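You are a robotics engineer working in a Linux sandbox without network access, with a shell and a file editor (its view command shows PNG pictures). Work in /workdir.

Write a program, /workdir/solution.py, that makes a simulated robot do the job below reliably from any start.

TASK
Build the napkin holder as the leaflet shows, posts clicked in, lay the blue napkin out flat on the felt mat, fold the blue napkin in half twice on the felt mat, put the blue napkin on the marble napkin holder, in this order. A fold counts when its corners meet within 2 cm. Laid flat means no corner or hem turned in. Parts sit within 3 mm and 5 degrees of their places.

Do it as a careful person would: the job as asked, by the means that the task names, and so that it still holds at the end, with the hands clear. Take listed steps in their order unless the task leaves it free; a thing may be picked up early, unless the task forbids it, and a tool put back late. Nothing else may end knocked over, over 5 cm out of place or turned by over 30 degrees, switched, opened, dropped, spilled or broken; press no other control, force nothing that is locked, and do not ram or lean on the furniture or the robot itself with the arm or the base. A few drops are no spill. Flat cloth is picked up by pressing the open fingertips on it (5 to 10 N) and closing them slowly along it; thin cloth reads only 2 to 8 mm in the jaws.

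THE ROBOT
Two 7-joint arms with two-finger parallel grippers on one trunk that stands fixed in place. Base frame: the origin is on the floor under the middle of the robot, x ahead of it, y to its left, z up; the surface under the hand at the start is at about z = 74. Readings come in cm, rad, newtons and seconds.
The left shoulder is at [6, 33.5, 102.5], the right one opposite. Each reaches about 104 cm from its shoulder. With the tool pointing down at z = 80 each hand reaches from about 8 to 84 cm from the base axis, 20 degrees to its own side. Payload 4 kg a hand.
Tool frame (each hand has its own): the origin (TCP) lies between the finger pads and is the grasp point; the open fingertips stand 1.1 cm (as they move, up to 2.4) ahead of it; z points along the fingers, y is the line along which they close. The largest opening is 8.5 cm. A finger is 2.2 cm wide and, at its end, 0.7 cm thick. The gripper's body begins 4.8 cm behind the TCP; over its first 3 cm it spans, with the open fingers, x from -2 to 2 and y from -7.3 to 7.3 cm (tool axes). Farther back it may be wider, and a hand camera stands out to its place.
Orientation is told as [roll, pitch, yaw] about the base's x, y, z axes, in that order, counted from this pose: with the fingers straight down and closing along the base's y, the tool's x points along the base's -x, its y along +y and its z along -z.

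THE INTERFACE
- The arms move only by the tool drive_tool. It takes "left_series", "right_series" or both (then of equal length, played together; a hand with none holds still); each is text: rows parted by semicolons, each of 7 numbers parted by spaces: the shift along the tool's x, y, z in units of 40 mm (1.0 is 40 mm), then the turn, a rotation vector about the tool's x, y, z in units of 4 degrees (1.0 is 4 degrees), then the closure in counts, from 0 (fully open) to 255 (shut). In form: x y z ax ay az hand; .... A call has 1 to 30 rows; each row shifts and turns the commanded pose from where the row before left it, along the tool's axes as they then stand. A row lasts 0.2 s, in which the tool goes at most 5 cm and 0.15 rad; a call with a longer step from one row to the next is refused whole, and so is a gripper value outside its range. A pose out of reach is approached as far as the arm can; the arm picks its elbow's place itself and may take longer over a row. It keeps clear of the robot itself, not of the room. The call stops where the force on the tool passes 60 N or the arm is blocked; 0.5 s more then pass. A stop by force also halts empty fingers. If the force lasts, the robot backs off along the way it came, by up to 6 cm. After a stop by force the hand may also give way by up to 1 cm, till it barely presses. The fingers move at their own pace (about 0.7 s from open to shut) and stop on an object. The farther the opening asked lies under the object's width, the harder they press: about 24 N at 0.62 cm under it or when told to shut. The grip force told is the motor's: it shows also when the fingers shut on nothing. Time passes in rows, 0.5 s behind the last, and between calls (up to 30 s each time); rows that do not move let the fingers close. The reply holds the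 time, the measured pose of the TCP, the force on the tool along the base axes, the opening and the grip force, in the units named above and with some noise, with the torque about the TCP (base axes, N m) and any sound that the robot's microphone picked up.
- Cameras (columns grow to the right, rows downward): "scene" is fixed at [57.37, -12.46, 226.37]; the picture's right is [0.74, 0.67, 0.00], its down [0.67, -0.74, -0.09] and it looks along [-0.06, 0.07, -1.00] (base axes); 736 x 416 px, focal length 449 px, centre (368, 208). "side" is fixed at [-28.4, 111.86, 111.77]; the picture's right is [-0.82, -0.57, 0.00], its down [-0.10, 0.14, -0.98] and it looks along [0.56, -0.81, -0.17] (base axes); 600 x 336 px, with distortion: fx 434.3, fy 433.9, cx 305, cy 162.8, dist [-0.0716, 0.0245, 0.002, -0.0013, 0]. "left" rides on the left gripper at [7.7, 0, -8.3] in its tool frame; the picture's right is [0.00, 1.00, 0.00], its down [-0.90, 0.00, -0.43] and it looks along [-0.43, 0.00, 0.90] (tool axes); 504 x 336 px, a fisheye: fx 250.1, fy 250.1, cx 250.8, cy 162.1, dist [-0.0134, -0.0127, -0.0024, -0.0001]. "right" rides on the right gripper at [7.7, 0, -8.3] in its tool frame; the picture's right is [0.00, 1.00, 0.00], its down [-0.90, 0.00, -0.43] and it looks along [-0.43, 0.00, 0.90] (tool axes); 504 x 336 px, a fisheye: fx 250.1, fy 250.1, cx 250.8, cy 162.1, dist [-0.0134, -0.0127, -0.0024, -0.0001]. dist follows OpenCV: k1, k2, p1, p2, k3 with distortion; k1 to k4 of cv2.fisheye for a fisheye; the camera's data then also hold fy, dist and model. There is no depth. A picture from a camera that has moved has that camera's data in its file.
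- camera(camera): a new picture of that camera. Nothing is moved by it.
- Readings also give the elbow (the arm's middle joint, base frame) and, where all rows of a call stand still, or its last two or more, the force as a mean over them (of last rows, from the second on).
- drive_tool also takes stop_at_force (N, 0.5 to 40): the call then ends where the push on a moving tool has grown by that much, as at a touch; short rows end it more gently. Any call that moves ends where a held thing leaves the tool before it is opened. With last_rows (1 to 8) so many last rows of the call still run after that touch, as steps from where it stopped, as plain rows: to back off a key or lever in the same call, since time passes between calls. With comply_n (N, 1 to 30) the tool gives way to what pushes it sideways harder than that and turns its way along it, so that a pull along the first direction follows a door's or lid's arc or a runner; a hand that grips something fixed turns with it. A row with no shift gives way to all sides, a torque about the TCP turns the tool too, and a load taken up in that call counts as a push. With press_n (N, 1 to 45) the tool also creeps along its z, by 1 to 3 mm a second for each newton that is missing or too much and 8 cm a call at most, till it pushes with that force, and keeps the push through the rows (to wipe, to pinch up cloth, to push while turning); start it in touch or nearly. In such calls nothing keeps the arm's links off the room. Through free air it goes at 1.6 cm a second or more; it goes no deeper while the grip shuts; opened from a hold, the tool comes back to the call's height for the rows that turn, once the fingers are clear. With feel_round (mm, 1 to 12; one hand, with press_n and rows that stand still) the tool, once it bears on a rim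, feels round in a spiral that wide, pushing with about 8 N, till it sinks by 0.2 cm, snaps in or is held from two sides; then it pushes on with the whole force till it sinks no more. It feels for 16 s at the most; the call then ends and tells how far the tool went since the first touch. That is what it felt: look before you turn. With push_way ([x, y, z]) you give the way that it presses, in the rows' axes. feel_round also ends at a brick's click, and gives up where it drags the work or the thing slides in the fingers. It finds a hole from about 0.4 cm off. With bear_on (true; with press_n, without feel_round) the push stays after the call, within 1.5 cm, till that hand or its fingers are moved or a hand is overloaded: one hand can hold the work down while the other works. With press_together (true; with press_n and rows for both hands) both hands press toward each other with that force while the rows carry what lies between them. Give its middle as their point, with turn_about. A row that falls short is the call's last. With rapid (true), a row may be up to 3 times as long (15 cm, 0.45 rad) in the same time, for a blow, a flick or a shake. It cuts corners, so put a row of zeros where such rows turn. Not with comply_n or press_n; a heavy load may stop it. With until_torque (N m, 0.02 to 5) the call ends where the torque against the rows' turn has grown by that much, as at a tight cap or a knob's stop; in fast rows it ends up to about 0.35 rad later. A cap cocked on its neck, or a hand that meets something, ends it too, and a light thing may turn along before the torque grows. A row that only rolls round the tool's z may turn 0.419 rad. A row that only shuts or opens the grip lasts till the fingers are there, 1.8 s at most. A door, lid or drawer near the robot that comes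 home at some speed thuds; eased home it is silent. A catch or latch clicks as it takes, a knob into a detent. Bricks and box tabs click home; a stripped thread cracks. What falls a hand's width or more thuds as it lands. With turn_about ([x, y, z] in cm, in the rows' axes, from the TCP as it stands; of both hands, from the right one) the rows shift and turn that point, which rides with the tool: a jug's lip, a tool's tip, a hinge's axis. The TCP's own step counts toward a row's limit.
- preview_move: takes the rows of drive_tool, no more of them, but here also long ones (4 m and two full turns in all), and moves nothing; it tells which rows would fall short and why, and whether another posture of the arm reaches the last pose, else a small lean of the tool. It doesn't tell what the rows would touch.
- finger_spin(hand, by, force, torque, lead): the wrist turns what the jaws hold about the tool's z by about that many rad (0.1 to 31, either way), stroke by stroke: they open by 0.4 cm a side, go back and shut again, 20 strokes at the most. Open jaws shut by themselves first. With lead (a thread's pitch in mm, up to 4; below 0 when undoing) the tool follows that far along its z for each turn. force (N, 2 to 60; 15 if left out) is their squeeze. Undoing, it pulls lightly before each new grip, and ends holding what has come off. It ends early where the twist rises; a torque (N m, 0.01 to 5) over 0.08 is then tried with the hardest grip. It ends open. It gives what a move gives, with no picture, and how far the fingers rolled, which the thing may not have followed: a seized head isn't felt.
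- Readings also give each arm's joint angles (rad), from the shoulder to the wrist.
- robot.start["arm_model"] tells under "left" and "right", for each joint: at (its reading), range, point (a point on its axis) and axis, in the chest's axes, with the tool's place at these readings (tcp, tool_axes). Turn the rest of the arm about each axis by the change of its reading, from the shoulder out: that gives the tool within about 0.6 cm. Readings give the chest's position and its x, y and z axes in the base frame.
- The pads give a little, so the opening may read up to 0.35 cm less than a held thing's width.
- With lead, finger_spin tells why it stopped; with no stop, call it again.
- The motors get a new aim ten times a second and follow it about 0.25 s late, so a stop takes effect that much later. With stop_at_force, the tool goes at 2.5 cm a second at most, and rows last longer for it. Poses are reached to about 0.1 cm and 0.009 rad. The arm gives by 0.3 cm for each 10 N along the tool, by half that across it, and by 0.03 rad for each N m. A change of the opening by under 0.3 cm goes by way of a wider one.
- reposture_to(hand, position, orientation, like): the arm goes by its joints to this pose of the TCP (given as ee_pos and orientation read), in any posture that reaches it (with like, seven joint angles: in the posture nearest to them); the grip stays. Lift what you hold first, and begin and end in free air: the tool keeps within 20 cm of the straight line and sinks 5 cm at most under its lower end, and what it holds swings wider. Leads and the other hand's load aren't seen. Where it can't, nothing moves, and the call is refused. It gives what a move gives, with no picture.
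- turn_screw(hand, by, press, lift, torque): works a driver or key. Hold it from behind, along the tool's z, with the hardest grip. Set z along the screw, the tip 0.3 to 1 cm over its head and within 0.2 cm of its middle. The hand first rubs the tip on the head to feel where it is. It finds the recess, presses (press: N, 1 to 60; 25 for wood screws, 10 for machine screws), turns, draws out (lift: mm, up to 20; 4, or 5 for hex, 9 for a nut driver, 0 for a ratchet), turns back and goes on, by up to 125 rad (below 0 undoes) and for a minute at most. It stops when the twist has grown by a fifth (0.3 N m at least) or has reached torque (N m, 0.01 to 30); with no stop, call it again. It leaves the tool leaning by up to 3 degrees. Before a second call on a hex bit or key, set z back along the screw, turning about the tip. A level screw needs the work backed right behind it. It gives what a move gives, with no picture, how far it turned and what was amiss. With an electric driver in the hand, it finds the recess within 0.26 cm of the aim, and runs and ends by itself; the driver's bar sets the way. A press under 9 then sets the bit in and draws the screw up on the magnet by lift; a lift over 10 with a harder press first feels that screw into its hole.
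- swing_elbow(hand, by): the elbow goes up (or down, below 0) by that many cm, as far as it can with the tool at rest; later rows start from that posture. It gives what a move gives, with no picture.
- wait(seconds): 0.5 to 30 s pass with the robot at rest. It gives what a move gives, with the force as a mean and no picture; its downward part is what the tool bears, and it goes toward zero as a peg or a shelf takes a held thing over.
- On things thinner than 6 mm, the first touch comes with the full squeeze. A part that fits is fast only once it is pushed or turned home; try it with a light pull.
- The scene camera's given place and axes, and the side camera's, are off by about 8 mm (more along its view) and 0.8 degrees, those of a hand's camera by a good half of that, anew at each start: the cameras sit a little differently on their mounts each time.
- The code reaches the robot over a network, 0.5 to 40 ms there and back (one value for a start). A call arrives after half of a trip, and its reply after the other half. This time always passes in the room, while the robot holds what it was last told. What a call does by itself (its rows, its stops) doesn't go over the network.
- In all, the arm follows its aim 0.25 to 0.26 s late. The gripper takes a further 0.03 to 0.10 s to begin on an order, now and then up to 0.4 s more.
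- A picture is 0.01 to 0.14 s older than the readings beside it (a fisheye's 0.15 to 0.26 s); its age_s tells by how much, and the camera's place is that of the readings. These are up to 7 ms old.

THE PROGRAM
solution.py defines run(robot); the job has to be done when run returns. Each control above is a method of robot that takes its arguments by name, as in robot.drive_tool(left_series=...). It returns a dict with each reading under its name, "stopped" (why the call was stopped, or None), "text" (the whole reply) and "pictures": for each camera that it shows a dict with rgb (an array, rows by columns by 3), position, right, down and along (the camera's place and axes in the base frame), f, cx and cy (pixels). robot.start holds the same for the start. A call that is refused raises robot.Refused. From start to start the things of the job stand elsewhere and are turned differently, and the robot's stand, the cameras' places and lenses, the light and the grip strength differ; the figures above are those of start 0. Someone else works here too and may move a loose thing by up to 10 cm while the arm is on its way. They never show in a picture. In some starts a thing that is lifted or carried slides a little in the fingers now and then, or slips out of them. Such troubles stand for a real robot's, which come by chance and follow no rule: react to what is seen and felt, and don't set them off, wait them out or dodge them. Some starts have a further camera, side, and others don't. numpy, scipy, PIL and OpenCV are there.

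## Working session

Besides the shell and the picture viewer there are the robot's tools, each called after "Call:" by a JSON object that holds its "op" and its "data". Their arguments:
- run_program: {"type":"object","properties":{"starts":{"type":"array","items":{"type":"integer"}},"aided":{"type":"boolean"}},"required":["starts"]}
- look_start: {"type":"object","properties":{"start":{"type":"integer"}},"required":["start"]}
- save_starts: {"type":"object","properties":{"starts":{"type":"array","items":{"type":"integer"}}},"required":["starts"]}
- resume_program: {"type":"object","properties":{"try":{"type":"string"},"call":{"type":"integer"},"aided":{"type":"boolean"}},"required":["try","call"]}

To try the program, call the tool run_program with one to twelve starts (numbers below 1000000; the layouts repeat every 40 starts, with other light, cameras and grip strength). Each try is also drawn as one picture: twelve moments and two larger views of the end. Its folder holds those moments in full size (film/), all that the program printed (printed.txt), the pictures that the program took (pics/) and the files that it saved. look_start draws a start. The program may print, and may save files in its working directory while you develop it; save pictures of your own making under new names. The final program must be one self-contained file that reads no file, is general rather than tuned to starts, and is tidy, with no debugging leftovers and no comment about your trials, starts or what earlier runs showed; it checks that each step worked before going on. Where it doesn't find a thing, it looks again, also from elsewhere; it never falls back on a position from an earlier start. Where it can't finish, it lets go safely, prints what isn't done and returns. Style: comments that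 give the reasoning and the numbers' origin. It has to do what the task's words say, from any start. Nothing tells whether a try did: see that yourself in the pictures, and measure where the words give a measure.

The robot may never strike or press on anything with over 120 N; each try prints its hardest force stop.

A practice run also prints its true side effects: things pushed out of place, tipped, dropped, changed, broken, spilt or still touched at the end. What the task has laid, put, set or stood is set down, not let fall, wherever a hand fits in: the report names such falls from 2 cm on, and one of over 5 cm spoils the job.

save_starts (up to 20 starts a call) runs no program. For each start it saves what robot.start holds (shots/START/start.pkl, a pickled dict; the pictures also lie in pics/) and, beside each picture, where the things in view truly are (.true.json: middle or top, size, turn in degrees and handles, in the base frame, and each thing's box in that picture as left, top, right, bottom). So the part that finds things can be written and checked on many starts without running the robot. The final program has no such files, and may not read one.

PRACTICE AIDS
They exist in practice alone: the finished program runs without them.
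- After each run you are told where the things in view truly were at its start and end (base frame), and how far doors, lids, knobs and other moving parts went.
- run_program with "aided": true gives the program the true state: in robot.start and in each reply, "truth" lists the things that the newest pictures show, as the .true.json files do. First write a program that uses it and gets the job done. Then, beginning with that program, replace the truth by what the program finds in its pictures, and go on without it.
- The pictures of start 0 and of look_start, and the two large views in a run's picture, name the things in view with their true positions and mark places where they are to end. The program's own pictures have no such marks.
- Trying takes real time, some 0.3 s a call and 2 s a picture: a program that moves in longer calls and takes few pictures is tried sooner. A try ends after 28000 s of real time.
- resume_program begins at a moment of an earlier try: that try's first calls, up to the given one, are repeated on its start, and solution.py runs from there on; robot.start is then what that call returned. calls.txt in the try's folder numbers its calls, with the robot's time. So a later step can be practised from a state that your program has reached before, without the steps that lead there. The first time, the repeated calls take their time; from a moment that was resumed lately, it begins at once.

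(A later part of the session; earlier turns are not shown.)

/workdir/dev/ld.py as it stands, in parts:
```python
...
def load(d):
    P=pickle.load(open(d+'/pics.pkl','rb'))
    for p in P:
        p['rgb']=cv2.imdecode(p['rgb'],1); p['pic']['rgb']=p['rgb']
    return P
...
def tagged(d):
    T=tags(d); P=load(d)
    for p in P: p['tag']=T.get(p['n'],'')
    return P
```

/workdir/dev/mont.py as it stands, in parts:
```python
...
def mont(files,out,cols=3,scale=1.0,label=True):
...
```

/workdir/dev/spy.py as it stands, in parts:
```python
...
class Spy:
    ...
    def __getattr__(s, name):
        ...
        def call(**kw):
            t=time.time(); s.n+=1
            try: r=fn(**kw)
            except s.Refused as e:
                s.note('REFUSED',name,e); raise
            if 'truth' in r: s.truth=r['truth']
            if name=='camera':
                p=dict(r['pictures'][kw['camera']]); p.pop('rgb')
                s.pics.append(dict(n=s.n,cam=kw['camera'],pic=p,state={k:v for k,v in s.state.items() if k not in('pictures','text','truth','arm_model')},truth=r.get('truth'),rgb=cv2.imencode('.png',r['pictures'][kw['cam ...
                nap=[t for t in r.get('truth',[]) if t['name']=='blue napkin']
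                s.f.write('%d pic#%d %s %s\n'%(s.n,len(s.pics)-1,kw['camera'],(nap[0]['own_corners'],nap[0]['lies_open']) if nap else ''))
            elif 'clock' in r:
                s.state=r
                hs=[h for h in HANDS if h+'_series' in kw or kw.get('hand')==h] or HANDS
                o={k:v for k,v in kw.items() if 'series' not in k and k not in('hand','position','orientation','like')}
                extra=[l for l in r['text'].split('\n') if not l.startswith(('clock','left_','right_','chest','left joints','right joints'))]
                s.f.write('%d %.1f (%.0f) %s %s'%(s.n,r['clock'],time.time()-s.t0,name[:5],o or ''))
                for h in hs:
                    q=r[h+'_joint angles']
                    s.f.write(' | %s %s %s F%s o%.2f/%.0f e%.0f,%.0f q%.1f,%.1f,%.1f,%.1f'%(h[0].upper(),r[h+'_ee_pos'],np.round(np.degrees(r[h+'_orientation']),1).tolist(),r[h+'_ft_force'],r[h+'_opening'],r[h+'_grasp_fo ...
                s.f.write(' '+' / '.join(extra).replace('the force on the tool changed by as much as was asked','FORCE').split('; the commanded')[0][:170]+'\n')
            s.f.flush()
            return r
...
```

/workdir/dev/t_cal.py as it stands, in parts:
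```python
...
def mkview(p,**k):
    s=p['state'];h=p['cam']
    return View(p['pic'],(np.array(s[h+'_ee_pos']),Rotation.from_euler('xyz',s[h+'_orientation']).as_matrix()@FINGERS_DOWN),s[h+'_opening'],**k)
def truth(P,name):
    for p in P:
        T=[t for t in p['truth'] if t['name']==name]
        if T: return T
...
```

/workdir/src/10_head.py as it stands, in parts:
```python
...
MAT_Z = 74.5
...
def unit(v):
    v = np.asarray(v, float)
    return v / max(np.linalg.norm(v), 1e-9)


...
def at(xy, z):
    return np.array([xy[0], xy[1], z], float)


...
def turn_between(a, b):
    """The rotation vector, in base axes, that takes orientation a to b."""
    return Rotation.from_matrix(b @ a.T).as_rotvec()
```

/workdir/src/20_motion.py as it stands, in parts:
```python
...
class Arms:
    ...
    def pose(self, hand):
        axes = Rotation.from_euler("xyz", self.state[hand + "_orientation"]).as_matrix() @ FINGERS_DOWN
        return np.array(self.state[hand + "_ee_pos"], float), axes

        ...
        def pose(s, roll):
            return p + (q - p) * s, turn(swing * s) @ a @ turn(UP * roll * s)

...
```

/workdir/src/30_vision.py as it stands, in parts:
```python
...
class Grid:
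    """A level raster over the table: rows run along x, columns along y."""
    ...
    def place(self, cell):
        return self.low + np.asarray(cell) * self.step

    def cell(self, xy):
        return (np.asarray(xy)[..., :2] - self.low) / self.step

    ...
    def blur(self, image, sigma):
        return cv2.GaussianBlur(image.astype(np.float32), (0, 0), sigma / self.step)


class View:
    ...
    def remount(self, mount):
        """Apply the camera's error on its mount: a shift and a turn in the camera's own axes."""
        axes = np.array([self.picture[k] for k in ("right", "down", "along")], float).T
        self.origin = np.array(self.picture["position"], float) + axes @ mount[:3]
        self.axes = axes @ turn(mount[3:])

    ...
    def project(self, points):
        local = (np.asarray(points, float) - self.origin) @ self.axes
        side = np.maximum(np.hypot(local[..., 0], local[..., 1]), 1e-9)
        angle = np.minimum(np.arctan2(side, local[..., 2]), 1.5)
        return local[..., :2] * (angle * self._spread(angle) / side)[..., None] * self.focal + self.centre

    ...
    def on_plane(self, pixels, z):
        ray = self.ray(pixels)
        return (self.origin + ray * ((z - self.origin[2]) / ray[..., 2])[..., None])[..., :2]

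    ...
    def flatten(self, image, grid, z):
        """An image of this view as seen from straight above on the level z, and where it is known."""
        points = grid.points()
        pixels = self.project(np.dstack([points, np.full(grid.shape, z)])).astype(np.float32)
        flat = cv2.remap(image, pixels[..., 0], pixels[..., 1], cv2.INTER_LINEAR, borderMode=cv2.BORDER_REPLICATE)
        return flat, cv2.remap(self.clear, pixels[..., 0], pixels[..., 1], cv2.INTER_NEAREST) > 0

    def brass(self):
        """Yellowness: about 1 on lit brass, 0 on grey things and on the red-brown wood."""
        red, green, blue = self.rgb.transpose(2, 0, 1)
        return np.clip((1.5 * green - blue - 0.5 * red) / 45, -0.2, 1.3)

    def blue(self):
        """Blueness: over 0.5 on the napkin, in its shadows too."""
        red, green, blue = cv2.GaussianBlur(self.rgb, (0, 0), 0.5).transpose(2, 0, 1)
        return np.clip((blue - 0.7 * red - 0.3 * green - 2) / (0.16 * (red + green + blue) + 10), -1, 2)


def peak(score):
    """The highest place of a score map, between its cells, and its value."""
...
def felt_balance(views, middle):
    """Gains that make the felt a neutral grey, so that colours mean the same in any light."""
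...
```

View /workdir/tmp/a.png

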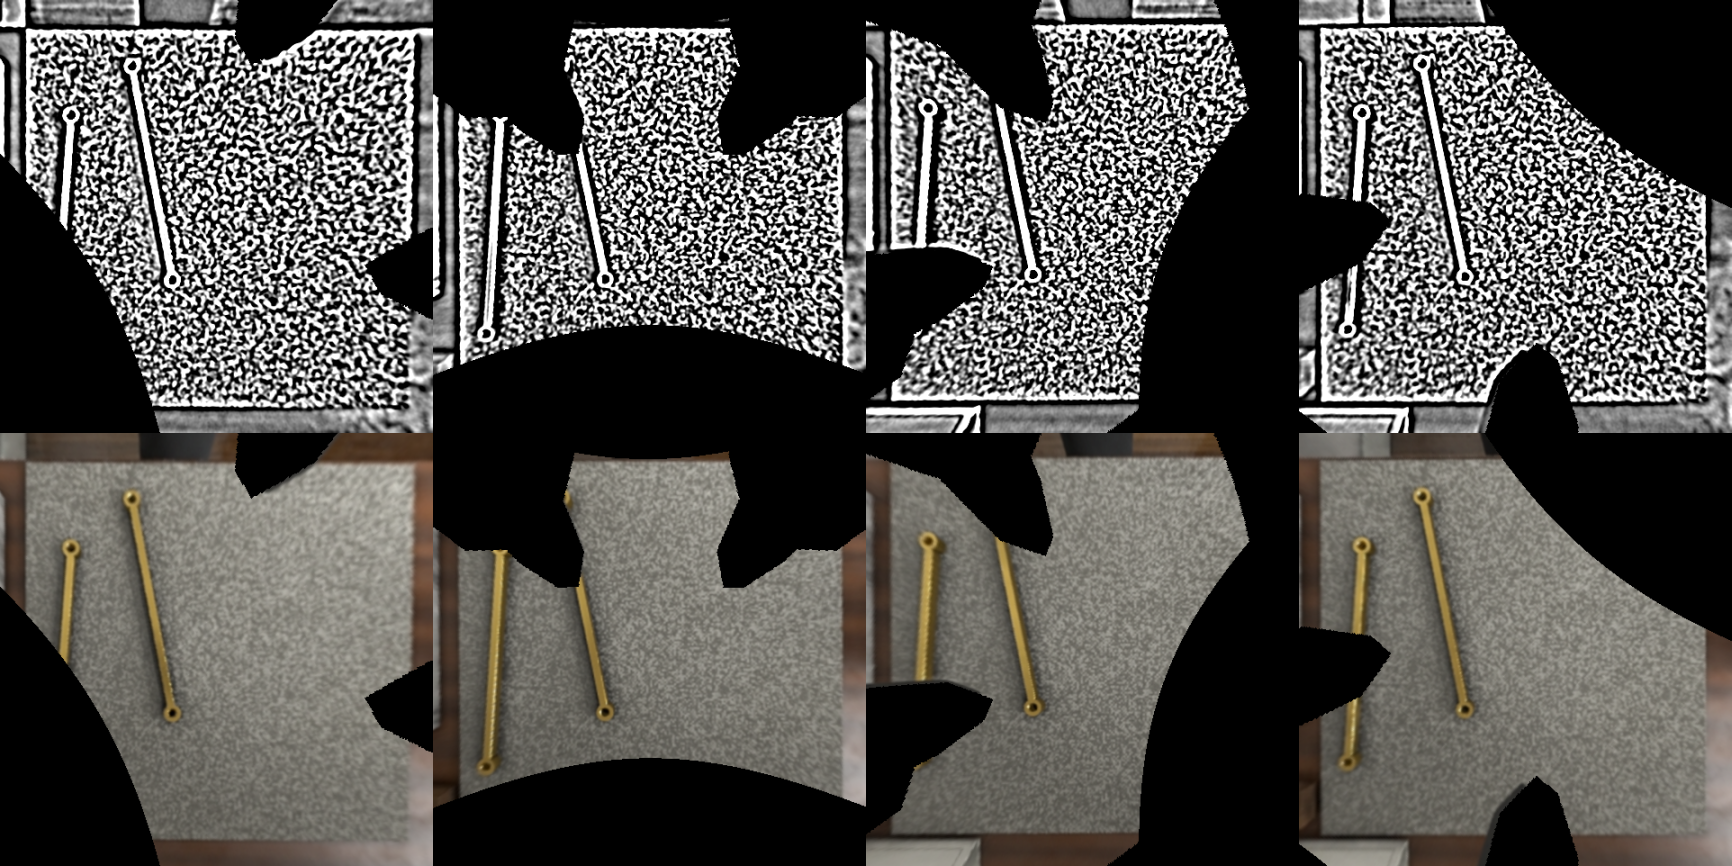

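```bash
cd /workdir; cat > dev/t2.py <<'E'
exec(open('/workdir/dev/t_cal.py').read().split("if __name__")[0])
np.set_printoptions(suppress=True,linewidth=200)
right=np.array([0,1,0.]);al=unit([-.43,0,.90]);dn=np.cross(al,right)
C=np.array([right,dn,al]).T
for d in ['runs/007_start0','runs/007_start5']:
  P=tagged(d)
  for p in P[:34]:
    if p['cam']!='right': continue
    v=mkview(p); 
    e=v.origin-(v.pose[0]+v.pose[1]@CAMERA_IN_TOOL)
    print(p['tag'].ljust(14),e.round(2),(v.pose[1].T@e).round(2),np.degrees(v.axes.T@turn_between(v.pose[1]@C,v.axes)).round(2),v.picture['age_s'],v.focal,v.centre)
E
python3 dev/t2.py; grep -n -B1 "LOOK cal" runs/007_start0/log.txt | cut -c1-200; cat start0/pics/000_right.json
```

```text
over           [-0.02 -0.13 -0.12] [-0.06  0.13  0.11] [-0.01 -0.06  0.  ] 0.197 [250.1 250.1] [250.8 162.1]
cal            [ 0.01 -0.09 -0.1 ] [0.08 0.03 0.1 ] [-0.01  0.12 -0.01] 0.206 [250.1 250.1] [250.8 162.1]
cal            [ 0.   -0.1  -0.12] [-0.04  0.1   0.12] [-0.09  0.04 -0.06] 0.213 [250.1 250.1] [250.8 162.1]
cal            [-0.01 -0.16 -0.11] [-0.15  0.04  0.11] [ 0.05 -0.09 -0.19] 0.218 [250.1 250.1] [250.8 162.1]
cal            [ 0.04 -0.15 -0.12] [-0.14 -0.09  0.1 ] [ 0.2   0.02 -0.06] 0.2 [250.1 250.1] [250.8 162.1]
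holder         [ 0.01 -0.16 -0.1 ] [-0.16  0.01  0.1 ] [ 0.13 -0.13 -0.04] 0.194 [250.1 250.1] [250.8 162.1]
posts          [ 0.03 -0.14 -0.12] [-0.13 -0.06  0.12] [ 0.13 -0.05 -0.1 ] 0.217 [250.1 250.1] [250.8 162.1]
posts          [ 0.02 -0.15 -0.16] [-0.15  0.02  0.16] [ 0.11 -0.11 -0.05] 0.216 [250.1 250.1] [250.8 162.1]
post_hover     [ 0.01 -0.15 -0.12] [-0.1  -0.08  0.15] [ 0.18  0.06 -0.08] 0.197 [250.1 250.1] [250.8 162.1]
post_hover     [ 0.02 -0.16 -0.11] [-0.11 -0.08  0.15] [ 0.19  0.02 -0.03] 0.22 [250.1 250.1] [250.8 162.1]
post_near      [ 0.03 -0.14 -0.11] [-0.1  -0.06  0.14] [ 0.11  0.   -0.08] 0.216 [250.1 250.1] [250.8 162.1]
post_around    [ 0.04 -0.13 -0.09] [-0.1  -0.04  0.12] [ 0.17  0.04 -0.05] 0.216 [250.1 250.1] [250.8 162.1]
post_gripped   [ 0.04 -0.13 -0.11] [-0.1  -0.04  0.14] [ 0.18 -0.05 -0.08] 0.193 [250.1 250.1] [250.8 162.1]
post_lifted    [ 0.03 -0.15 -0.08] [-0.12 -0.06  0.12] [ 0.18 -0.03 -0.08] 0.2 [250.1 250.1] [250.8 162.1]
sock_hover     [ 0.01 -0.15 -0.11] [-0.09  0.08  0.14] [ 0.08 -0.01 -0.08] 0.22 [250.1 250.1] [250.8 162.1]
sock_near      [-0.02 -0.14 -0.13] [-0.09  0.06  0.16] [-0.01 -0.01 -0.13] 0.215 [250.1 250.1] [250.8 162.1]
inserted       [ 0.03 -0.17 -0.12] [-0.1   0.11  0.15] [ 0.05 -0.11 -0.15] 0.198 [250.1 250.1] [250.8 162.1]
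post_done      [-0.01 -0.18 -0.11] [-0.12  0.08  0.15] [ 0.01 -0.13 -0.1 ] 0.214 [250.1 250.1] [250.8 162.1]
post_hover     [ 0.02 -0.17 -0.13] [-0.11 -0.08  0.17] [ 0.13 -0.02 -0.05] 0.201 [250.1 250.1] [250.8 162.1]
post_hover     [ 0.01 -0.15 -0.13] [-0.09 -0.08  0.16] [ 0.18  0.03 -0.11] 0.214 [250.1 250.1] [250.8 162.1]
post_near      [ 0.02 -0.16 -0.1 ] [-0.11 -0.07  0.13] [ 0.14 -0.05 -0.05] 0.203 [250.1 250.1] [250.8 162.1]
post_around    [ 0.05 -0.16 -0.13] [-0.12 -0.05  0.17] [ 0.11 -0.05 -0.09] 0.203 [250.1 250.1] [250.8 162.1]
post_gripped   [ 0.05 -0.13 -0.1 ] [-0.1  -0.04  0.13] [ 0.17 -0.06 -0.07] 0.224 [250.1 250.1] [250.8 162.1]
post_lifted    [ 0.02 -0.16 -0.1 ] [-0.11 -0.07  0.13] [ 0.15 -0.01 -0.07] 0.197 [250.1 250.1] [250.8 162.1]
sock_hover     [ 0.03 -0.15 -0.13] [-0.07  0.1   0.15] [ 0.08 -0.09 -0.18] 0.203 [250.1 250.1] [250.8 162.1]
sock_near      [ 0.03 -0.16 -0.1 ] [-0.1   0.1   0.13] [-0.   -0.12 -0.1 ] 0.224 [250.1 250.1] [250.8 162.1]
inserted       [ 0.02 -0.13 -0.12] [-0.07  0.08  0.14] [-0.02 -0.1  -0.08] 0.217 [250.1 250.1] [250.8 162.1]
post_done      [ 0.02 -0.15 -0.14] [-0.08  0.09  0.16] [ 0.01 -0.1  -0.1 ] 0.215 [250.1 250.1] [250.8 162.1]
post_hover     [ 0.01 -0.14 -0.13] [-0.09 -0.08  0.16] [ 0.15  0.02 -0.06] 0.203 [250.1 250.1] [250.8 162.1]
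over           [ 0.02  0.02 -0.62] [-0.19 -0.02  0.59] [0.12 0.03 0.09] 0.256 [250.1 250.1] [250.8 162.1]
cal            [-0.04  0.2  -0.57] [-0.2  -0.06  0.57] [ 0.07 -0.06  0.14] 0.236 [250.1 250.1] [250.8 162.1]
cal            [ 0.04 -0.02 -0.66] [-0.19  0.02  0.64] [0.06 0.05 0.17] 0.246 [250.1 250.1] [250.8 162.1]
cal            [ 0.02 -0.26 -0.58] [-0.24  0.11  0.59] [ 0.05 -0.04  0.12] 0.233 [250.1 250.1] [250.8 162.1]
cal            [ 0.23 -0.12 -0.64] [-0.37  0.06  0.59] [ 0.02 -0.04  0.09] 0.233 [250.1 250.1] [250.8 162.1]
holder         [ 0.09 -0.3  -0.61] [-0.3  0.1  0.6] [-0.02 -0.05  0.09] 0.244 [250.1 250.1] [250.8 162.1]
posts          [ 0.24 -0.22 -0.59] [-0.32  0.07  0.59] [ 0.08 -0.04  0.1 ] 0.224 [250.1 250.1] [250.8 162.1]
posts          [ 0.11 -0.26 -0.6 ] [-0.26  0.11  0.6 ] [ 0.06 -0.02  0.03] 0.251 [250.1 250.1] [250.8 162.1]
post_hover     [ 0.32 -0.32 -0.53] [-0.29  0.08  0.63] [ 0.03 -0.09  0.06] 0.244 [250.1 250.1] [250.8 162.1]
post_hover     [ 0.29 -0.32 -0.52] [-0.28  0.06  0.61] [ 0.01 -0.03  0.1 ] 0.225 [250.1 250.1] [250.8 162.1]
post_near      [ 0.32 -0.33 -0.5 ] [-0.31  0.07  0.61] [0.11 0.   0.04] 0.242 [250.1 250.1] [250.8 162.1]
post_around    [ 0.29 -0.33 -0.51] [-0.29  0.04  0.61] [0.04 0.01 0.06] 0.251 [250.1 250.1] [250.8 162.1]
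post_gripped   [ 0.3  -0.31 -0.52] [-0.28  0.06  0.62] [ 0.06 -0.09  0.01] 0.249 [250.1 250.1] [250.8 162.1]
post_lifted    [ 0.32 -0.3  -0.53] [-0.28  0.09  0.63] [-0.01 -0.15  0.08] 0.235 [250.1 250.1] [250.8 162.1]
sock_hover     [-0.09 -0.36 -0.51] [-0.21  0.11  0.59] [ 0.07 -0.06  0.06] 0.24 [250.1 250.1] [250.8 162.1]
sock_near      [-0.08 -0.34 -0.52] [-0.18  0.1   0.59] [ 0.03 -0.08  0.1 ] 0.24 [250.1 250.1] [250.8 162.1]
inserted       [-0.1  -0.35 -0.51] [-0.21  0.08  0.59] [ 0.05 -0.    0.05] 0.254 [250.1 250.1] [250.8 162.1]
post_done      [-0.1  -0.35 -0.51] [-0.21  0.09  0.59] [ 0.03 -0.04  0.01] 0.245 [250.1 250.1] [250.8 162.1]
post_hover     [ 0.31 -0.34 -0.5 ] [-0.31  0.07  0.6 ] [ 0.06 -0.02  0.03] 0.238 [250.1 250.1] [250.8 162.1]
post_hover     [ 0.32 -0.32 -0.49] [-0.3   0.07  0.59] [ 0.05 -0.03  0.07] 0.256 [250.1 250.1] [250.8 162.1]
post_near      [ 0.3  -0.33 -0.53] [-0.29  0.06  0.63] [ 0.01 -0.08  0.08] 0.228 [250.1 250.1] [250.8 162.1]
post_around    [ 0.28 -0.36 -0.51] [-0.31  0.03  0.61] [ 0.09 -0.03  0.11] 0.236 [250.1 250.1] [250.8 162.1]
post_gripped   [ 0.34 -0.29 -0.53] [-0.28  0.11  0.62] [-0.04 -0.09  0.04] 0.235 [250.1 250.1] [250.8 162.1]
post_lifted    [ 0.32 -0.31 -0.52] [-0.29  0.08  0.62] [ 0.01 -0.07  0.1 ] 0.255 [250.1 250.1] [250.8 162.1]
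sock_hover     [-0.07 -0.35 -0.52] [-0.2   0.11  0.59] [ 0.02 -0.13  0.05] 0.232 [250.1 250.1] [250.8 162.1]
sock_near      [-0.07 -0.33 -0.55] [-0.17  0.1   0.62] [-0.   -0.04  0.1 ] 0.226 [250.1 250.1] [250.8 162.1]
inserted       [-0.07 -0.36 -0.5 ] [-0.21  0.12  0.57] [ 0.11 -0.08  0.11] 0.231 [250.1 250.1] [250.8 162.1]
post_done      [-0.1  -0.35 -0.5 ] [-0.21  0.08  0.57] [ 0.08 -0.03  0.08] 0.256 [250.1 250.1] [250.8 162.1]
post_hover     [ 0.31 -0.33 -0.54] [-0.3   0.07  0.64] [-0.02 -0.03  0.09] 0.257 [250.1 250.1] [250.8 162.1]
11-8 12.4 (11) drive  | R [53.23, 1.38, 95.93] [0.0, 0.0, 119.6] F[0.7, -0.3, 0.2] o8.52/0 e-14,134 q0.3,-0.2,1.4,-1.6 
12:## LOOK cal 9
--
14-10 14.5 (15) drive  | R [46.83, 2.06, 86.02] [0.1, 20.1, -179.9] F[0.1, 0.4, 0.8] o8.52/0 e-13,137 q0.2,0.3,0.6,-1.0 
15:## LOOK cal 11
--
17-12 16.9 (18) drive  | R [52.19, -0.03, 86.0] [0.4, 0.3, -110.2] F[0.7, -0.1, -0.2] o8.52/0 e-21,132 q-0.3,0.3,1.1,0.4 
18:## LOOK cal 13
--
20-14 19.2 (20) drive  | R [55.55, -0.23, 92.09] [0.2, 9.8, -40.0] F[-0.7, -0.3, -0.5] o8.52/0 e-27,128 q-0.7,0.4,1.4,1.7 
21:## LOOK cal 15
{"position": [42.94, -19.89, 110.99], "right": [-0.0008, 1.0, 0.0015], "down": [0.9032, 0.0001, 0.4291], "along": [0.4291, 0.0016, -0.9032], "f": 250.1, "cx": 250.8, "cy": 162.1, "fy": 250.1, "dist": [-0.0134, -0.0127, -0.0024, -0.0001], "model": "fisheye", "age_s": 0.199}
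```

```bash
cd /workdir; cat > dev/t2.py <<'E'
exec(open('/workdir/dev/t_cal.py').read().split("if __name__")[0])
np.set_printoptions(suppress=True,linewidth=200)
def match(views,middle,search=18):
    grid,patch=Grid(middle,19.0,0.1),16
    flats=[]
    for view in views:
        grey, known = view.flatten(view.rgb.mean(2), grid, MAT_Z)
        other = view.flatten(np.maximum(view.brass(), view.blue()), grid, MAT_Z)[0] > 0.35
        speckle = grid.blur(grey, 0.08) - grid.blur(grey, 0.4)
        flats.append((speckle, ndimage.minimum_filter(known & ~other, 2 * patch + 9, mode="constant")))
    pairs, reach = [], patch + search
    for a in range(len(views)):
        for b in range(a):
            places = []; sc=[];n=0
            for i in range(reach, grid.shape[0] - reach, 20):
                for j in range(reach, grid.shape[1] - reach, 20):
                    if flats[a][1][i, j] and flats[b][1][i, j]:
                        found, score = peak(cv2.matchTemplate(flats[b][0][i - reach:i + reach + 1, j - reach:j + reach + 1],flats[a][0][i - patch:i + patch + 1, j - patch:j + patch + 1], cv2.TM_CCOEFF_NORMED))
                        n+=1
                        if score > 0.45:
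                            places.append([at(grid.place(c), MAT_Z) for c in ((i, j), found + (i, j) - search)]); sc.append(score)
            if len(places) > 5:
                places = np.array(places); dd=places[:,1]-places[:,0]
                print('   ',a,b,n,len(places),np.median(sc).round(2),np.median(dd,0).round(2),dd.std(0).round(2))
                pairs.append((views[a], views[a].project(places[:, 0]), views[b], views[b].project(places[:, 1])))
    return pairs
if __name__=='__main__':
  for d in sorted(glob.glob('runs/007_*'))[:4]:
    P=tagged(d); m=truth(P,'felt mat')[0]['top']
    V=[mkview(p) for p in P if p['tag']=='cal']; bal=felt_balance(V,m)
    V=[mkview(p,balance=bal) for p in P if p['tag']=='cal']
    pairs=match(V,m)
    f0=V[0].focal.copy();c0=V[0].centre.copy()
    def gaps(t,mode):
        for k,v in enumerate(V):
            v.remount(t[:6] if mode!='free' else t[6*k:6*k+6])
            v.focal=f0*(1+t[6]) if 'f' in mode and mode!='free' else f0
            v.centre=c0+t[7:9]*250 if 'c' in mode else c0
        z=MAT_Z+(t[9]*50 if 'z' in mode else 0)
        ap=[a.on_plane(p,z)-b.on_plane(q,z) for a,p,b,q in pairs]
        return np.r_[np.concatenate(ap).ravel(),t*0.01]
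    for mode in ('m','mf','mz','mfc','mfcz','free'):
        fit=least_squares(gaps,np.zeros(24 if mode=='free' else 10),args=(mode,),loss='soft_l1',f_scale=0.04)
        x=fit.x
        print(d,mode,x[:3].round(2),np.degrees(x[3:6]).round(2),x[6:10].round(4),np.median(np.abs(fit.fun)).round(4))
E
python3 dev/t2.py
```

```text
    1 0 113 113 0.94 [ 0.45 -0.09  0.  ] [0.14 0.1  0.  ]
    2 0 110 110 0.94 [0.81 0.14 0.  ] [0.07 0.15 0.  ]
    2 1 68 68 0.96 [0.39 0.25 0.  ] [0.02 0.02 0.  ]
    3 0 132 132 0.95 [0.69 0.48 0.  ] [0.1  0.11 0.  ]
    3 1 112 112 0.96 [0.23 0.62 0.  ] [0.05 0.05 0.  ]
    3 2 82 82 0.95 [-0.15  0.39  0.  ] [0.01 0.01 0.  ]
runs/007_start0 m [ 0.32 -0.08 -0.29] [-0.24  0.08  0.38] [0. 0. 0. 0.] 0.0596
runs/007_start0 mf [ 0.3  -0.09 -0.71] [0.09 0.13 0.15] [0.0537 0.     0.     0.    ] 0.0538
runs/007_start0 mz [ 0.32 -0.07 -0.31] [-0.24  0.11  0.28] [-0.      0.      0.      0.0008] 0.0583
runs/007_start0 mfc [ 0.31 -0.05 -0.91] [-0.84  1.04  0.01] [0.0729 0.0164 0.0205 0.    ] 0.0522
runs/007_start0 mfcz [ 0.32 -0.05 -0.94] [-1.08  1.03  0.13] [ 0.0901  0.0175  0.0284 -0.002 ] 0.0515
runs/007_start0 free [ 0.99 -1.2   9.29] [ 0.35 -2.71  5.07] [ 0.1196 -1.0043  6.4429  0.0003] 0.0029
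    1 0 92 92 0.94 [-0.53  0.3   0.  ] [0.1  0.13 0.  ]
    2 0 119 119 0.94 [-0.75 -0.15  0.  ] [0.09 0.04 0.  ]
    2 1 70 70 0.96 [-0.24 -0.48  0.  ] [0.07 0.09 0.  ]
    3 0 139 139 0.95 [-0.39 -0.58  0.  ] [0.07 0.09 0.  ]
    3 1 93 93 0.95 [ 0.16 -0.9   0.  ] [0.1  0.13 0.  ]
    3 2 94 94 0.96 [ 0.33 -0.42  0.  ] [0.04 0.06 0.  ]
runs/007_start1 m [-0.71  0.12  0.58] [ 0.19  0.69 -0.1 ] [0. 0. 0. 0.] 0.071
runs/007_start1 mf [-0.7   0.13  0.65] [ 0.16  0.68 -0.12] [-0.0065  0.      0.      0.    ] 0.0715
runs/007_start1 mz [-0.75  0.25 -0.06] [ 0.03  0.88 -0.65] [0.     0.     0.     0.0102] 0.0408
runs/007_start1 mfc [-0.65  0.26  0.22] [-1.71  0.95  0.04] [0.0341 0.0069 0.0419 0.    ] 0.0583
runs/007_start1 mfcz [-0.72  0.3  -0.03] [-0.78  1.18 -0.56] [-0.0004  0.0064  0.0158  0.0097] 0.0411
runs/007_start1 free [ 0.03 -2.   11.22] [-0.11 -1.07  2.87] [-0.2303 -1.3352  8.2172 -0.0072] 0.003
    1 0 97 97 0.94 [-0.03  0.46  0.  ] [0.05 0.03 0.  ]
    2 0 107 107 0.94 [-0.14  0.35  0.  ] [0.08 0.06 0.  ]
    2 1 65 65 0.97 [-0.11 -0.13  0.  ] [0.03 0.02 0.  ]
    3 0 133 133 0.95 [-0.13  0.36  0.  ] [0.08 0.08 0.  ]
    3 1 103 103 0.96 [-0.08 -0.13  0.  ] [0.08 0.1  0.  ]
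    3 2 86 86 0.95 [ 0.02 -0.    0.  ] [0.09 0.05 0.  ]
runs/007_start11 m [-0.62  0.29  0.39] [ 0.96  1.57 -1.81] [0. 0. 0. 0.] 0.0581
runs/007_start11 mf [-0.62  0.29  0.37] [ 0.97  1.57 -1.8 ] [0.0014 0.     0.     0.    ] 0.0579
runs/007_start11 mz [-0.61  0.29  0.11] [ 0.79  1.54 -1.69] [0.     0.     0.     0.0052] 0.0499
runs/007_start11 mfc [-0.61  0.39 -0.01] [-0.76  2.4  -1.17] [0.0607 0.0173 0.0422 0.    ] 0.0531
runs/007_start11 mfcz [-0.62  0.34  0.02] [-0.16  2.24 -1.58] [0.0164 0.0122 0.0206 0.0045] 0.0484
runs/007_start11 free [ 0.66 -1.35  7.88] [ 0.36 -2.7   6.95] [-0.3987 -1.0777  5.7258 -0.002 ] 0.0029
    1 0 101 101 0.94 [-0.07  0.27  0.  ] [0.06 0.08 0.  ]
    2 0 108 108 0.94 [-0.33  0.06  0.  ] [0.14 0.13 0.  ]
    2 1 61 61 0.97 [-0.2  -0.19  0.  ] [0.07 0.04 0.  ]
    3 0 146 146 0.96 [-0.15 -0.03  0.  ] [0.06 0.09 0.  ]
    3 1 98 98 0.97 [-0.07 -0.3   0.  ] [0.03 0.03 0.  ]
    3 2 78 78 0.96 [ 0.14 -0.07  0.  ] [0.06 0.04 0.  ]
runs/007_start13 m [-0.43  0.32 -0.74] [ 0.39  1.09 -2.61] [0. 0. 0. 0.] 0.0342
runs/007_start13 mf [-0.43  0.34 -0.62] [ 0.3   1.07 -2.46] [-0.0153  0.      0.      0.    ] 0.0326
runs/007_start13 mz [-0.43  0.33 -0.7 ] [ 0.43  1.06 -2.51] [ 0.     0.     0.    -0.001] 0.034
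runs/007_start13 mfc [-0.42  0.34 -0.64] [ 0.35  1.46 -2.43] [-0.0155  0.007  -0.0007  0.    ] 0.0323
runs/007_start13 mfcz [-0.42  0.35 -0.62] [ 0.23  1.52 -2.41] [-0.0094  0.0081  0.0029 -0.0011] 0.0326
runs/007_start13 free [ 0.69 -1.5   9.61] [ 0.03 -2.78  5.7 ] [-0.2473 -1.0847  6.6202 -0.    ] 0.0029
```

```bash
cd /workdir; cat > dev/t2.py <<'E'
exec(open('/workdir/dev/t_cal.py').read().split("if __name__")[0])
ims=[]
for d in sorted(glob.glob('runs/007_*')):
    P=tagged(d); m=truth(P,'felt mat')[0]['top']; n=truth(P,'blue napkin')[0]
    p=[p for p in P if p['tag']=='over' and p['cam']=='left'][0]
    v=mkview(p); g=Grid(n['centre'] if 'centre' in n else n['top'],20,0.1)
    f,k=v.flatten(v.rgb,g,75); im=(f*k[...,None]).clip(0,255).astype(np.uint8)
    for c in n['own_corners']:
        q=g.cell(np.array(c)); cv2.circle(im,(int(q[1]),int(q[0])),4,(255,0,0),1)
    im=np.ascontiguousarray(im[::-1,::-1]); cv2.putText(im,d[9:],(4,14),0,0.5,(255,255,0),1); ims.append(im)
print(n)
mont(ims,'tmp/a.png',4,1)
E
python3 dev/t2.py
```

```text
{'name': 'blue napkin', 'centre': [54.4, 21.0, 76.2], 'corners': [[47.1, 14.7, 75.3], [59.3, 14.1, 75.3], [60.0, 31.4, 75.7], [53.6, 32.8, 74.1]], 'top_z': 79.9, 'own_corners': [[47.3, 24.0, 74.1], [53.2, 10.8, 74.1], [52.0, 20.9, 79.4], [53.6, 32.8, 74.1]], 'lies_open': 0.17}
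```

View /workdir/tmp/a.png

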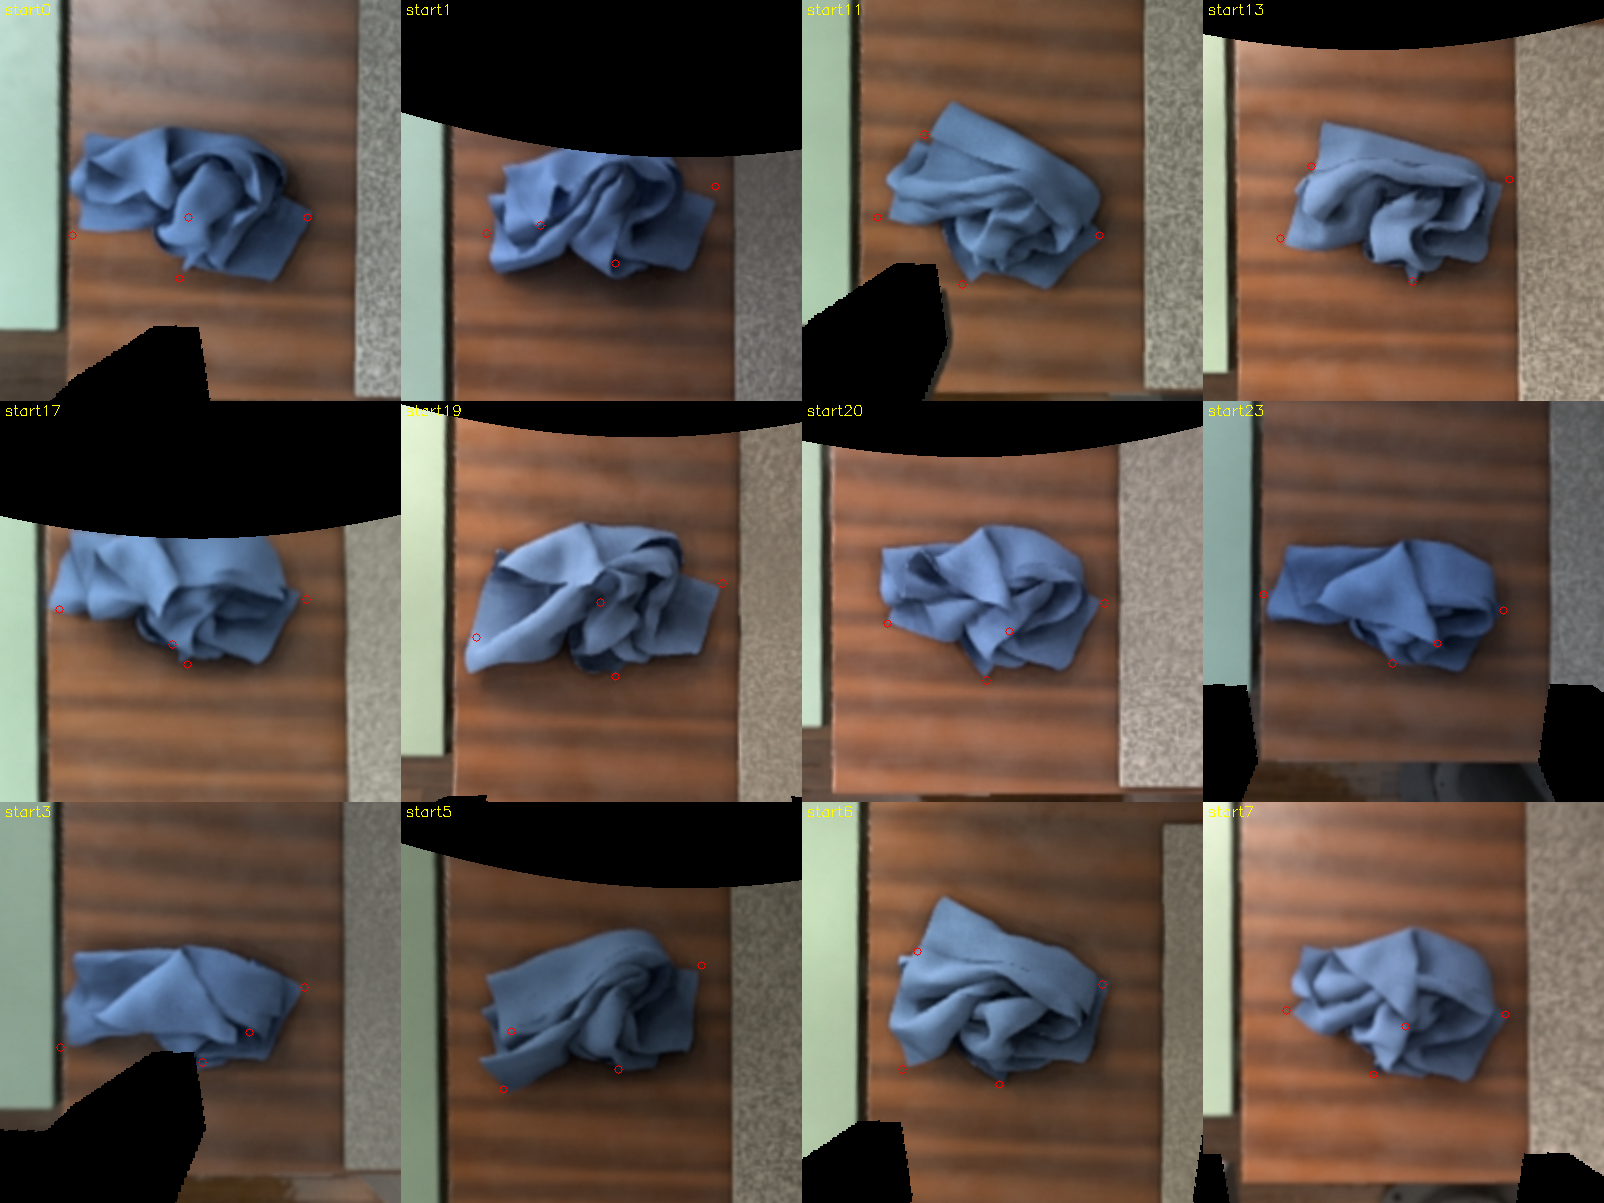

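```bash
cd /workdir; cat dev/e1.py | head -60; cut -c1-260 runs/004_start0/printed.txt | tail -40; for s in 0 1 2 3 4 5 6 7 8 9 10 11 12 13 14 15 16 17 18 19 20 21 22 23 24 25; do python3 - <<E
import json,glob
for f in sorted(glob.glob('/workdir/shots/$s/pics/*scene.true.json')):
    T=json.load(open(f)); T=T if isinstance(T,list) else T.get('things',T)
    print($s,[t['top'][:2] for t in T if t['name']=='felt mat'],end='; ')
E
done
```

```text
def main(robot):
    A=Arms(robot); H='right'
    def look(c=H): return robot.camera(camera=c)
    look('scene')
    hx,hy,_=robot.things('marble napkin holder')[0]['top']
    posts=sorted([t['centre'] for t in robot.things('brass post')],key=lambda c:-c[1])
    S=tool(math.pi/2)
    p=A.position(H); home=np.array([48,-18,104.]); 
    A.go(H,home,turn(UP*(outward(H,home)-outward(H,p)))@A.pose(H)[1])
    A.go(H,home,S); A.raise_elbow(H); look()
    socks=[(11.75,11.75),(11.75,-11.75),(-11.75,-11.75),(-11.75,11.75)]
    for i,(c,s) in enumerate(zip(posts,socks)):
        s=np.array(s)+(hx,hy)
        A.go(H,at(c,88),S,grip_for(3.2)); look()
        A.settle(H,at(c,84.5),S); look()
        A.go(H,at(c,78.9+(0.8 if i==3 else 0)),S,speed=8); 
        A.go(H,grip=255,rest=2); look()
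        A.shift(H,UP*7,speed=8); look()
        off=np.array([[0,0],[0,.25],[.3,-.2],[0,0]][i])
        A.go(H,at(s,87),S); A.settle(H,at(s+off,82.2+(0.8 if i==3 else 0)),S); look()
        A.shift(H,-UP*3.5,speed=2,stop_at_force=5); look()
        if i in (1,2): A.go(H,rest=4,press_n=20,feel_round=4)
        else: A.go(H,rest=8,press_n=20)
        A.go(H,rest=8,press_n=35); look()
        A.go(H,grip=grip_for(3.2),rest=2); A.shift(H,UP*10); look()
        note([t for t in robot.things('brass post')])
    look('scene')
    for side in (-1,1):
        look('scene')
        r=sorted([t for t in robot.things('brass rail') if t['centre'][2]<76],key=lambda t:t['centre'][1])[0]
        a=wrap(r['yaw']*DEG,math.pi); c=np.array(r['centre'][:2])+way(a)*3.5
        A.go(H,at(c,92),tool(a),grip_for(3.2)); look(); look('scene')
        r=sorted([t for t in robot.things('brass rail') if t['centre'][2]<76],key=lambda t:norm(np.array(t['centre'][:2])-c+way(a)*3.5))[0]
        a=wrap(r['yaw']*DEG,math.pi); c=np.array(r['centre'][:2])+way(a)*3.5
        A.go(H,at(c,81),tool(a)); A.settle(H,at(c,79),tool(a)); look()
        A.go(H,at(c,77.05),speed=6); A.go(H,grip=255,rest=2); look()
        A.shift(H,UP*12,speed=10); look()
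        g=np.array([hx+3.5,hy+side*11.75])
        A.go(H,at(g,89),tool(0)); A.settle(H,at(g,86.4),tool(0)); look()
        A.shift(H,-UP*3,speed=2,stop_at_force=5); look()
        A.go(H,rest=5,press_n=12); look()
        A.go(H,grip=grip_for(3.2),rest=2); A.shift(H,UP*8); look()
        note(robot.things('brass rail'))
t=3.5 (1.9s) left [48.46, 50.48, 86.0] [0. 0. 0.] F [0.2, -0.6, -0.2] T [-0.02, 0.03, -0.01] o 4.52 0.0 el [22.42, 57.16, 133.05] None 
pic left 1.1s
   NAP {'name': 'blue napkin', 'centre': [52.0, 38.9, 76.4], 'corners': [[44.0, 31.5, 75.3], [54.8, 30.7, 75.5], [57.7, 50.3, 74.4], [48.5, 51.8, 74.1]], 'top_z': 80.8, 'own_corners': [[44.2, 41.0, 74.7], [50.4, 28.2, 74.6], [50.4, 40.1, 80.2], [48.5, 51.8, 74
t=8.3 (3.3s) left [48.47, 50.02, 76.3] [-0.11  0.    0.  ] F [-0.2, 0.9, 2.1] T [-0.03, -0.01, 0.01] o 4.52 0.1 el [26.81, 58.76, 128.21] stopped in row 3 (left hand): the force on the tool changed by as much as was asked; the commanded pose now lies on the ro
pic left 1.1s
   NAP {'name': 'blue napkin', 'centre': [52.0, 38.9, 76.4], 'corners': [[44.0, 31.5, 75.3], [54.8, 30.7, 75.5], [57.7, 50.3, 74.4], [48.5, 51.8, 74.1]], 'top_z': 80.8, 'own_corners': [[44.2, 41.0, 74.7], [50.4, 28.2, 74.6], [50.4, 40.1, 80.2], [48.5, 51.8, 74
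t=10.1 (3.1s) left [48.54, 49.96, 76.42] [-0.52 -0.23 -0.23] F [-1.7, -1.6, 6.8] T [-0.15, 0.01, -0.02] o 3.35 1.4 el [26.32, 58.89, 128.5] None 
t=11.4 (2.3s) left [48.53, 49.95, 76.5] [-0.17  0.11 -0.29] F [0.0, -1.8, 6.0] T [-0.14, -0.01, -0.01] o 2.23 1.1 el [26.84, 58.76, 128.5] None 
t=12.7 (2.2s) left [48.55, 49.95, 76.53] [-0.4  -0.11  0.17] F [0.6, -1.8, 6.8] T [-0.12, -0.01, 0.02] o 1.3 1.2 el [26.64, 58.72, 128.49] None 
t=18.6 (11.1s) left [48.52, 50.11, 76.52] [-0.06 -0.23  0.11] F [-0.2, 0.1, 7.4] T [-0.09, 0.01, -0.03] o 0.32 5.7 el [26.64, 58.72, 128.49] None 
pic left 1.1s
   NAP {'name': 'blue napkin', 'centre': [52.0, 39.1, 76.3], 'corners': [[44.0, 31.5, 75.3], [54.8, 30.8, 75.6], [58.4, 50.0, 75.7], [48.3, 50.2, 74.0]], 'top_z': 80.7, 'own_corners': [[44.2, 41.0, 74.7], [50.4, 28.2, 74.6], [50.9, 41.0, 80.1], [48.6, 50.2, 74
t=21.2 (6.9s) left [48.48, 44.86, 99.63] [0.23 0.11 0.11] F [0.0, 0.2, 0.2] T [0.0, -0.03, 0.03] o 0.24 2.6 el [18.89, 51.65, 138.05] None 
pic left 0.8s
   NAP {'name': 'blue napkin', 'centre': [52.2, 39.8, 79.5], 'corners': [[44.1, 31.2, 75.3], [50.5, 28.2, 74.6], [62.9, 49.2, 74.5], [54.9, 49.9, 82.1]], 'top_z': 98.5, 'own_corners': [[43.7, 40.3, 74.1], [50.5, 28.2, 74.6], [59.1, 50.5, 76.3], [48.6, 44.9, 97
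t=24.7 (7.3s) left [52.23, 33.56, 120.02] [-0.17  0.17  0.23] F [0.4, -0.4, 0.2] T [-0.01, -0.02, -0.02] o 0.24 2.4 el [25.12, 43.13, 138.78] stopped in row 11 (right hand): the arm was blocked (upper arm on something outside); the commanded pose is now the me
t=24.7 (7.3s) right [49.73, -15.68, 104.36] [ 18.62  38.62 -38.39] F [0.4, 0.5, -0.1] T [-0.01, 0.01, 0.03] o 8.52 0.1 el [29.46, -45.83, 134.93] stopped in row 11 (right hand): the arm was blocked (upper arm on something outside); the commanded pose is now th
pic left 1.2s
   NAP {'name': 'blue napkin', 'centre': [54.4, 32.5, 93.7], 'corners': [[45.5, 30.3, 82.0], [50.8, 23.8, 76.5], [63.4, 36.8, 87.2], [53.0, 41.7, 86.4]], 'top_z': 118.9, 'own_corners': [[53.9, 38.5, 84.9], [57.7, 25.8, 74.2], [53.0, 41.7, 86.4], [52.3, 33.6, 1
pic right 1.6s
   NAP {'name': 'blue napkin', 'centre': [54.4, 32.4, 93.7], 'corners': [[45.6, 30.4, 82.0], [50.9, 23.8, 76.5], [63.5, 36.7, 87.2], [53.2, 41.7, 86.4]], 'top_z': 118.9, 'own_corners': [[54.1, 38.5, 84.9], [57.7, 25.8, 74.2], [53.2, 41.7, 86.4], [52.3, 33.6, 1
pic side 0.6s
   NAP {'name': 'blue napkin', 'centre': [54.5, 32.4, 93.7], 'corners': [[45.7, 30.5, 82.0], [50.8, 23.8, 76.5], [63.6, 36.6, 87.2], [53.3, 41.8, 86.4]], 'top_z': 118.9, 'own_corners': [[54.2, 38.5, 84.9], [57.7, 25.8, 74.2], [53.3, 41.8, 86.4], [52.3, 33.6, 1
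pic scene 0.6s
   NAP {'name': 'blue napkin', 'centre': [54.5, 32.4, 93.7], 'corners': [[45.8, 30.6, 81.9], [50.8, 23.8, 76.4], [63.7, 36.4, 87.2], [53.5, 41.8, 86.4]], 'top_z': 118.9, 'own_corners': [[54.2, 38.5, 84.9], [57.7, 25.8, 74.2], [53.5, 41.8, 86.4], [52.3, 33.6, 1
pic right 1.0s
   NAP {'name': 'blue napkin', 'centre': [54.0, 33.0, 93.7], 'corners': [[45.1, 31.9, 82.0], [57.6, 25.7, 74.2], [63.0, 37.3, 87.1], [52.5, 42.6, 86.7]], 'top_z': 118.9, 'own_corners': [[53.0, 39.6, 85.1], [57.6, 25.7, 74.2], [52.5, 42.6, 86.7], [52.3, 33.6, 1
pic side 0.6s
   NAP {'name': 'blue napkin', 'centre': [54.0, 33.0, 93.7], 'corners': [[45.1, 31.9, 82.1], [57.6, 25.7, 74.2], [63.0, 37.4, 87.1], [52.5, 42.6, 86.7]], 'top_z': 118.9, 'own_corners': [[53.0, 39.6, 85.1], [57.6, 25.7, 74.2], [52.5, 42.6, 86.7], [52.3, 33.6, 1
t=30.1 (4.8s) left [52.86, 31.68, 123.56] [ 0.29  0.   14.21] F [-0.6, 0.0, -1.3] T [-0.02, -0.02, 0.02] o 0.24 3.0 el [25.18, 34.53, 140.08] None 
pic right 1.4s
   NAP {'name': 'blue napkin', 'centre': [54.8, 31.8, 97.1], 'corners': [[46.1, 29.7, 86.1], [54.3, 23.5, 78.7], [62.1, 38.2, 90.6], [50.8, 41.2, 90.3]], 'top_z': 122.4, 'own_corners': [[51.8, 38.3, 88.7], [59.4, 27.0, 74.7], [50.8, 41.2, 90.3], [52.9, 31.7, 1
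pic side 0.6s
   NAP {'name': 'blue napkin', 'centre': [54.7, 31.8, 97.1], 'corners': [[46.1, 29.7, 86.1], [54.3, 23.5, 78.7], [62.0, 38.3, 90.6], [50.7, 41.3, 90.3]], 'top_z': 122.4, 'own_corners': [[51.8, 38.3, 88.7], [59.4, 27.0, 74.7], [50.7, 41.3, 90.3], [52.9, 31.7, 1
0 [[52.8, 2.0]]; 1 [[62.8, -3.0]]; 2 [[62.8, -3.0]]; 3 [[47.8, 2.0]]; 4 [[57.8, -8.0]]; 5 [[57.8, -3.0]]; 6 [[47.8, -8.0]]; 7 [[57.8, -13.0]]; 8 [[52.8, -3.0]]; 9 [[52.8, -13.0]]; 10 [[52.8, -3.0]]; 11 [[47.8, -3.0]]; 12 [[62.8, -8.0]]; 13 [[57.8, -13.0]]; 14 [[52.8, -8.0]]; 15 [[52.8, -3.0]]; 16 [[57.8, -3.0]]; 17 [[62.8, -13.0]]; 18 [[57.8, -8.0]]; 19 [[57.8, -8.0]]; 20 [[62.8, -13.0]]; 21 [[52.8, -13.0]]; 22 [[52.8, -3.0]]; 23 [[52.8, -13.0]]; 24 [[52.8, -8.0]]; 25 [[62.8, -13.0]]; 
```

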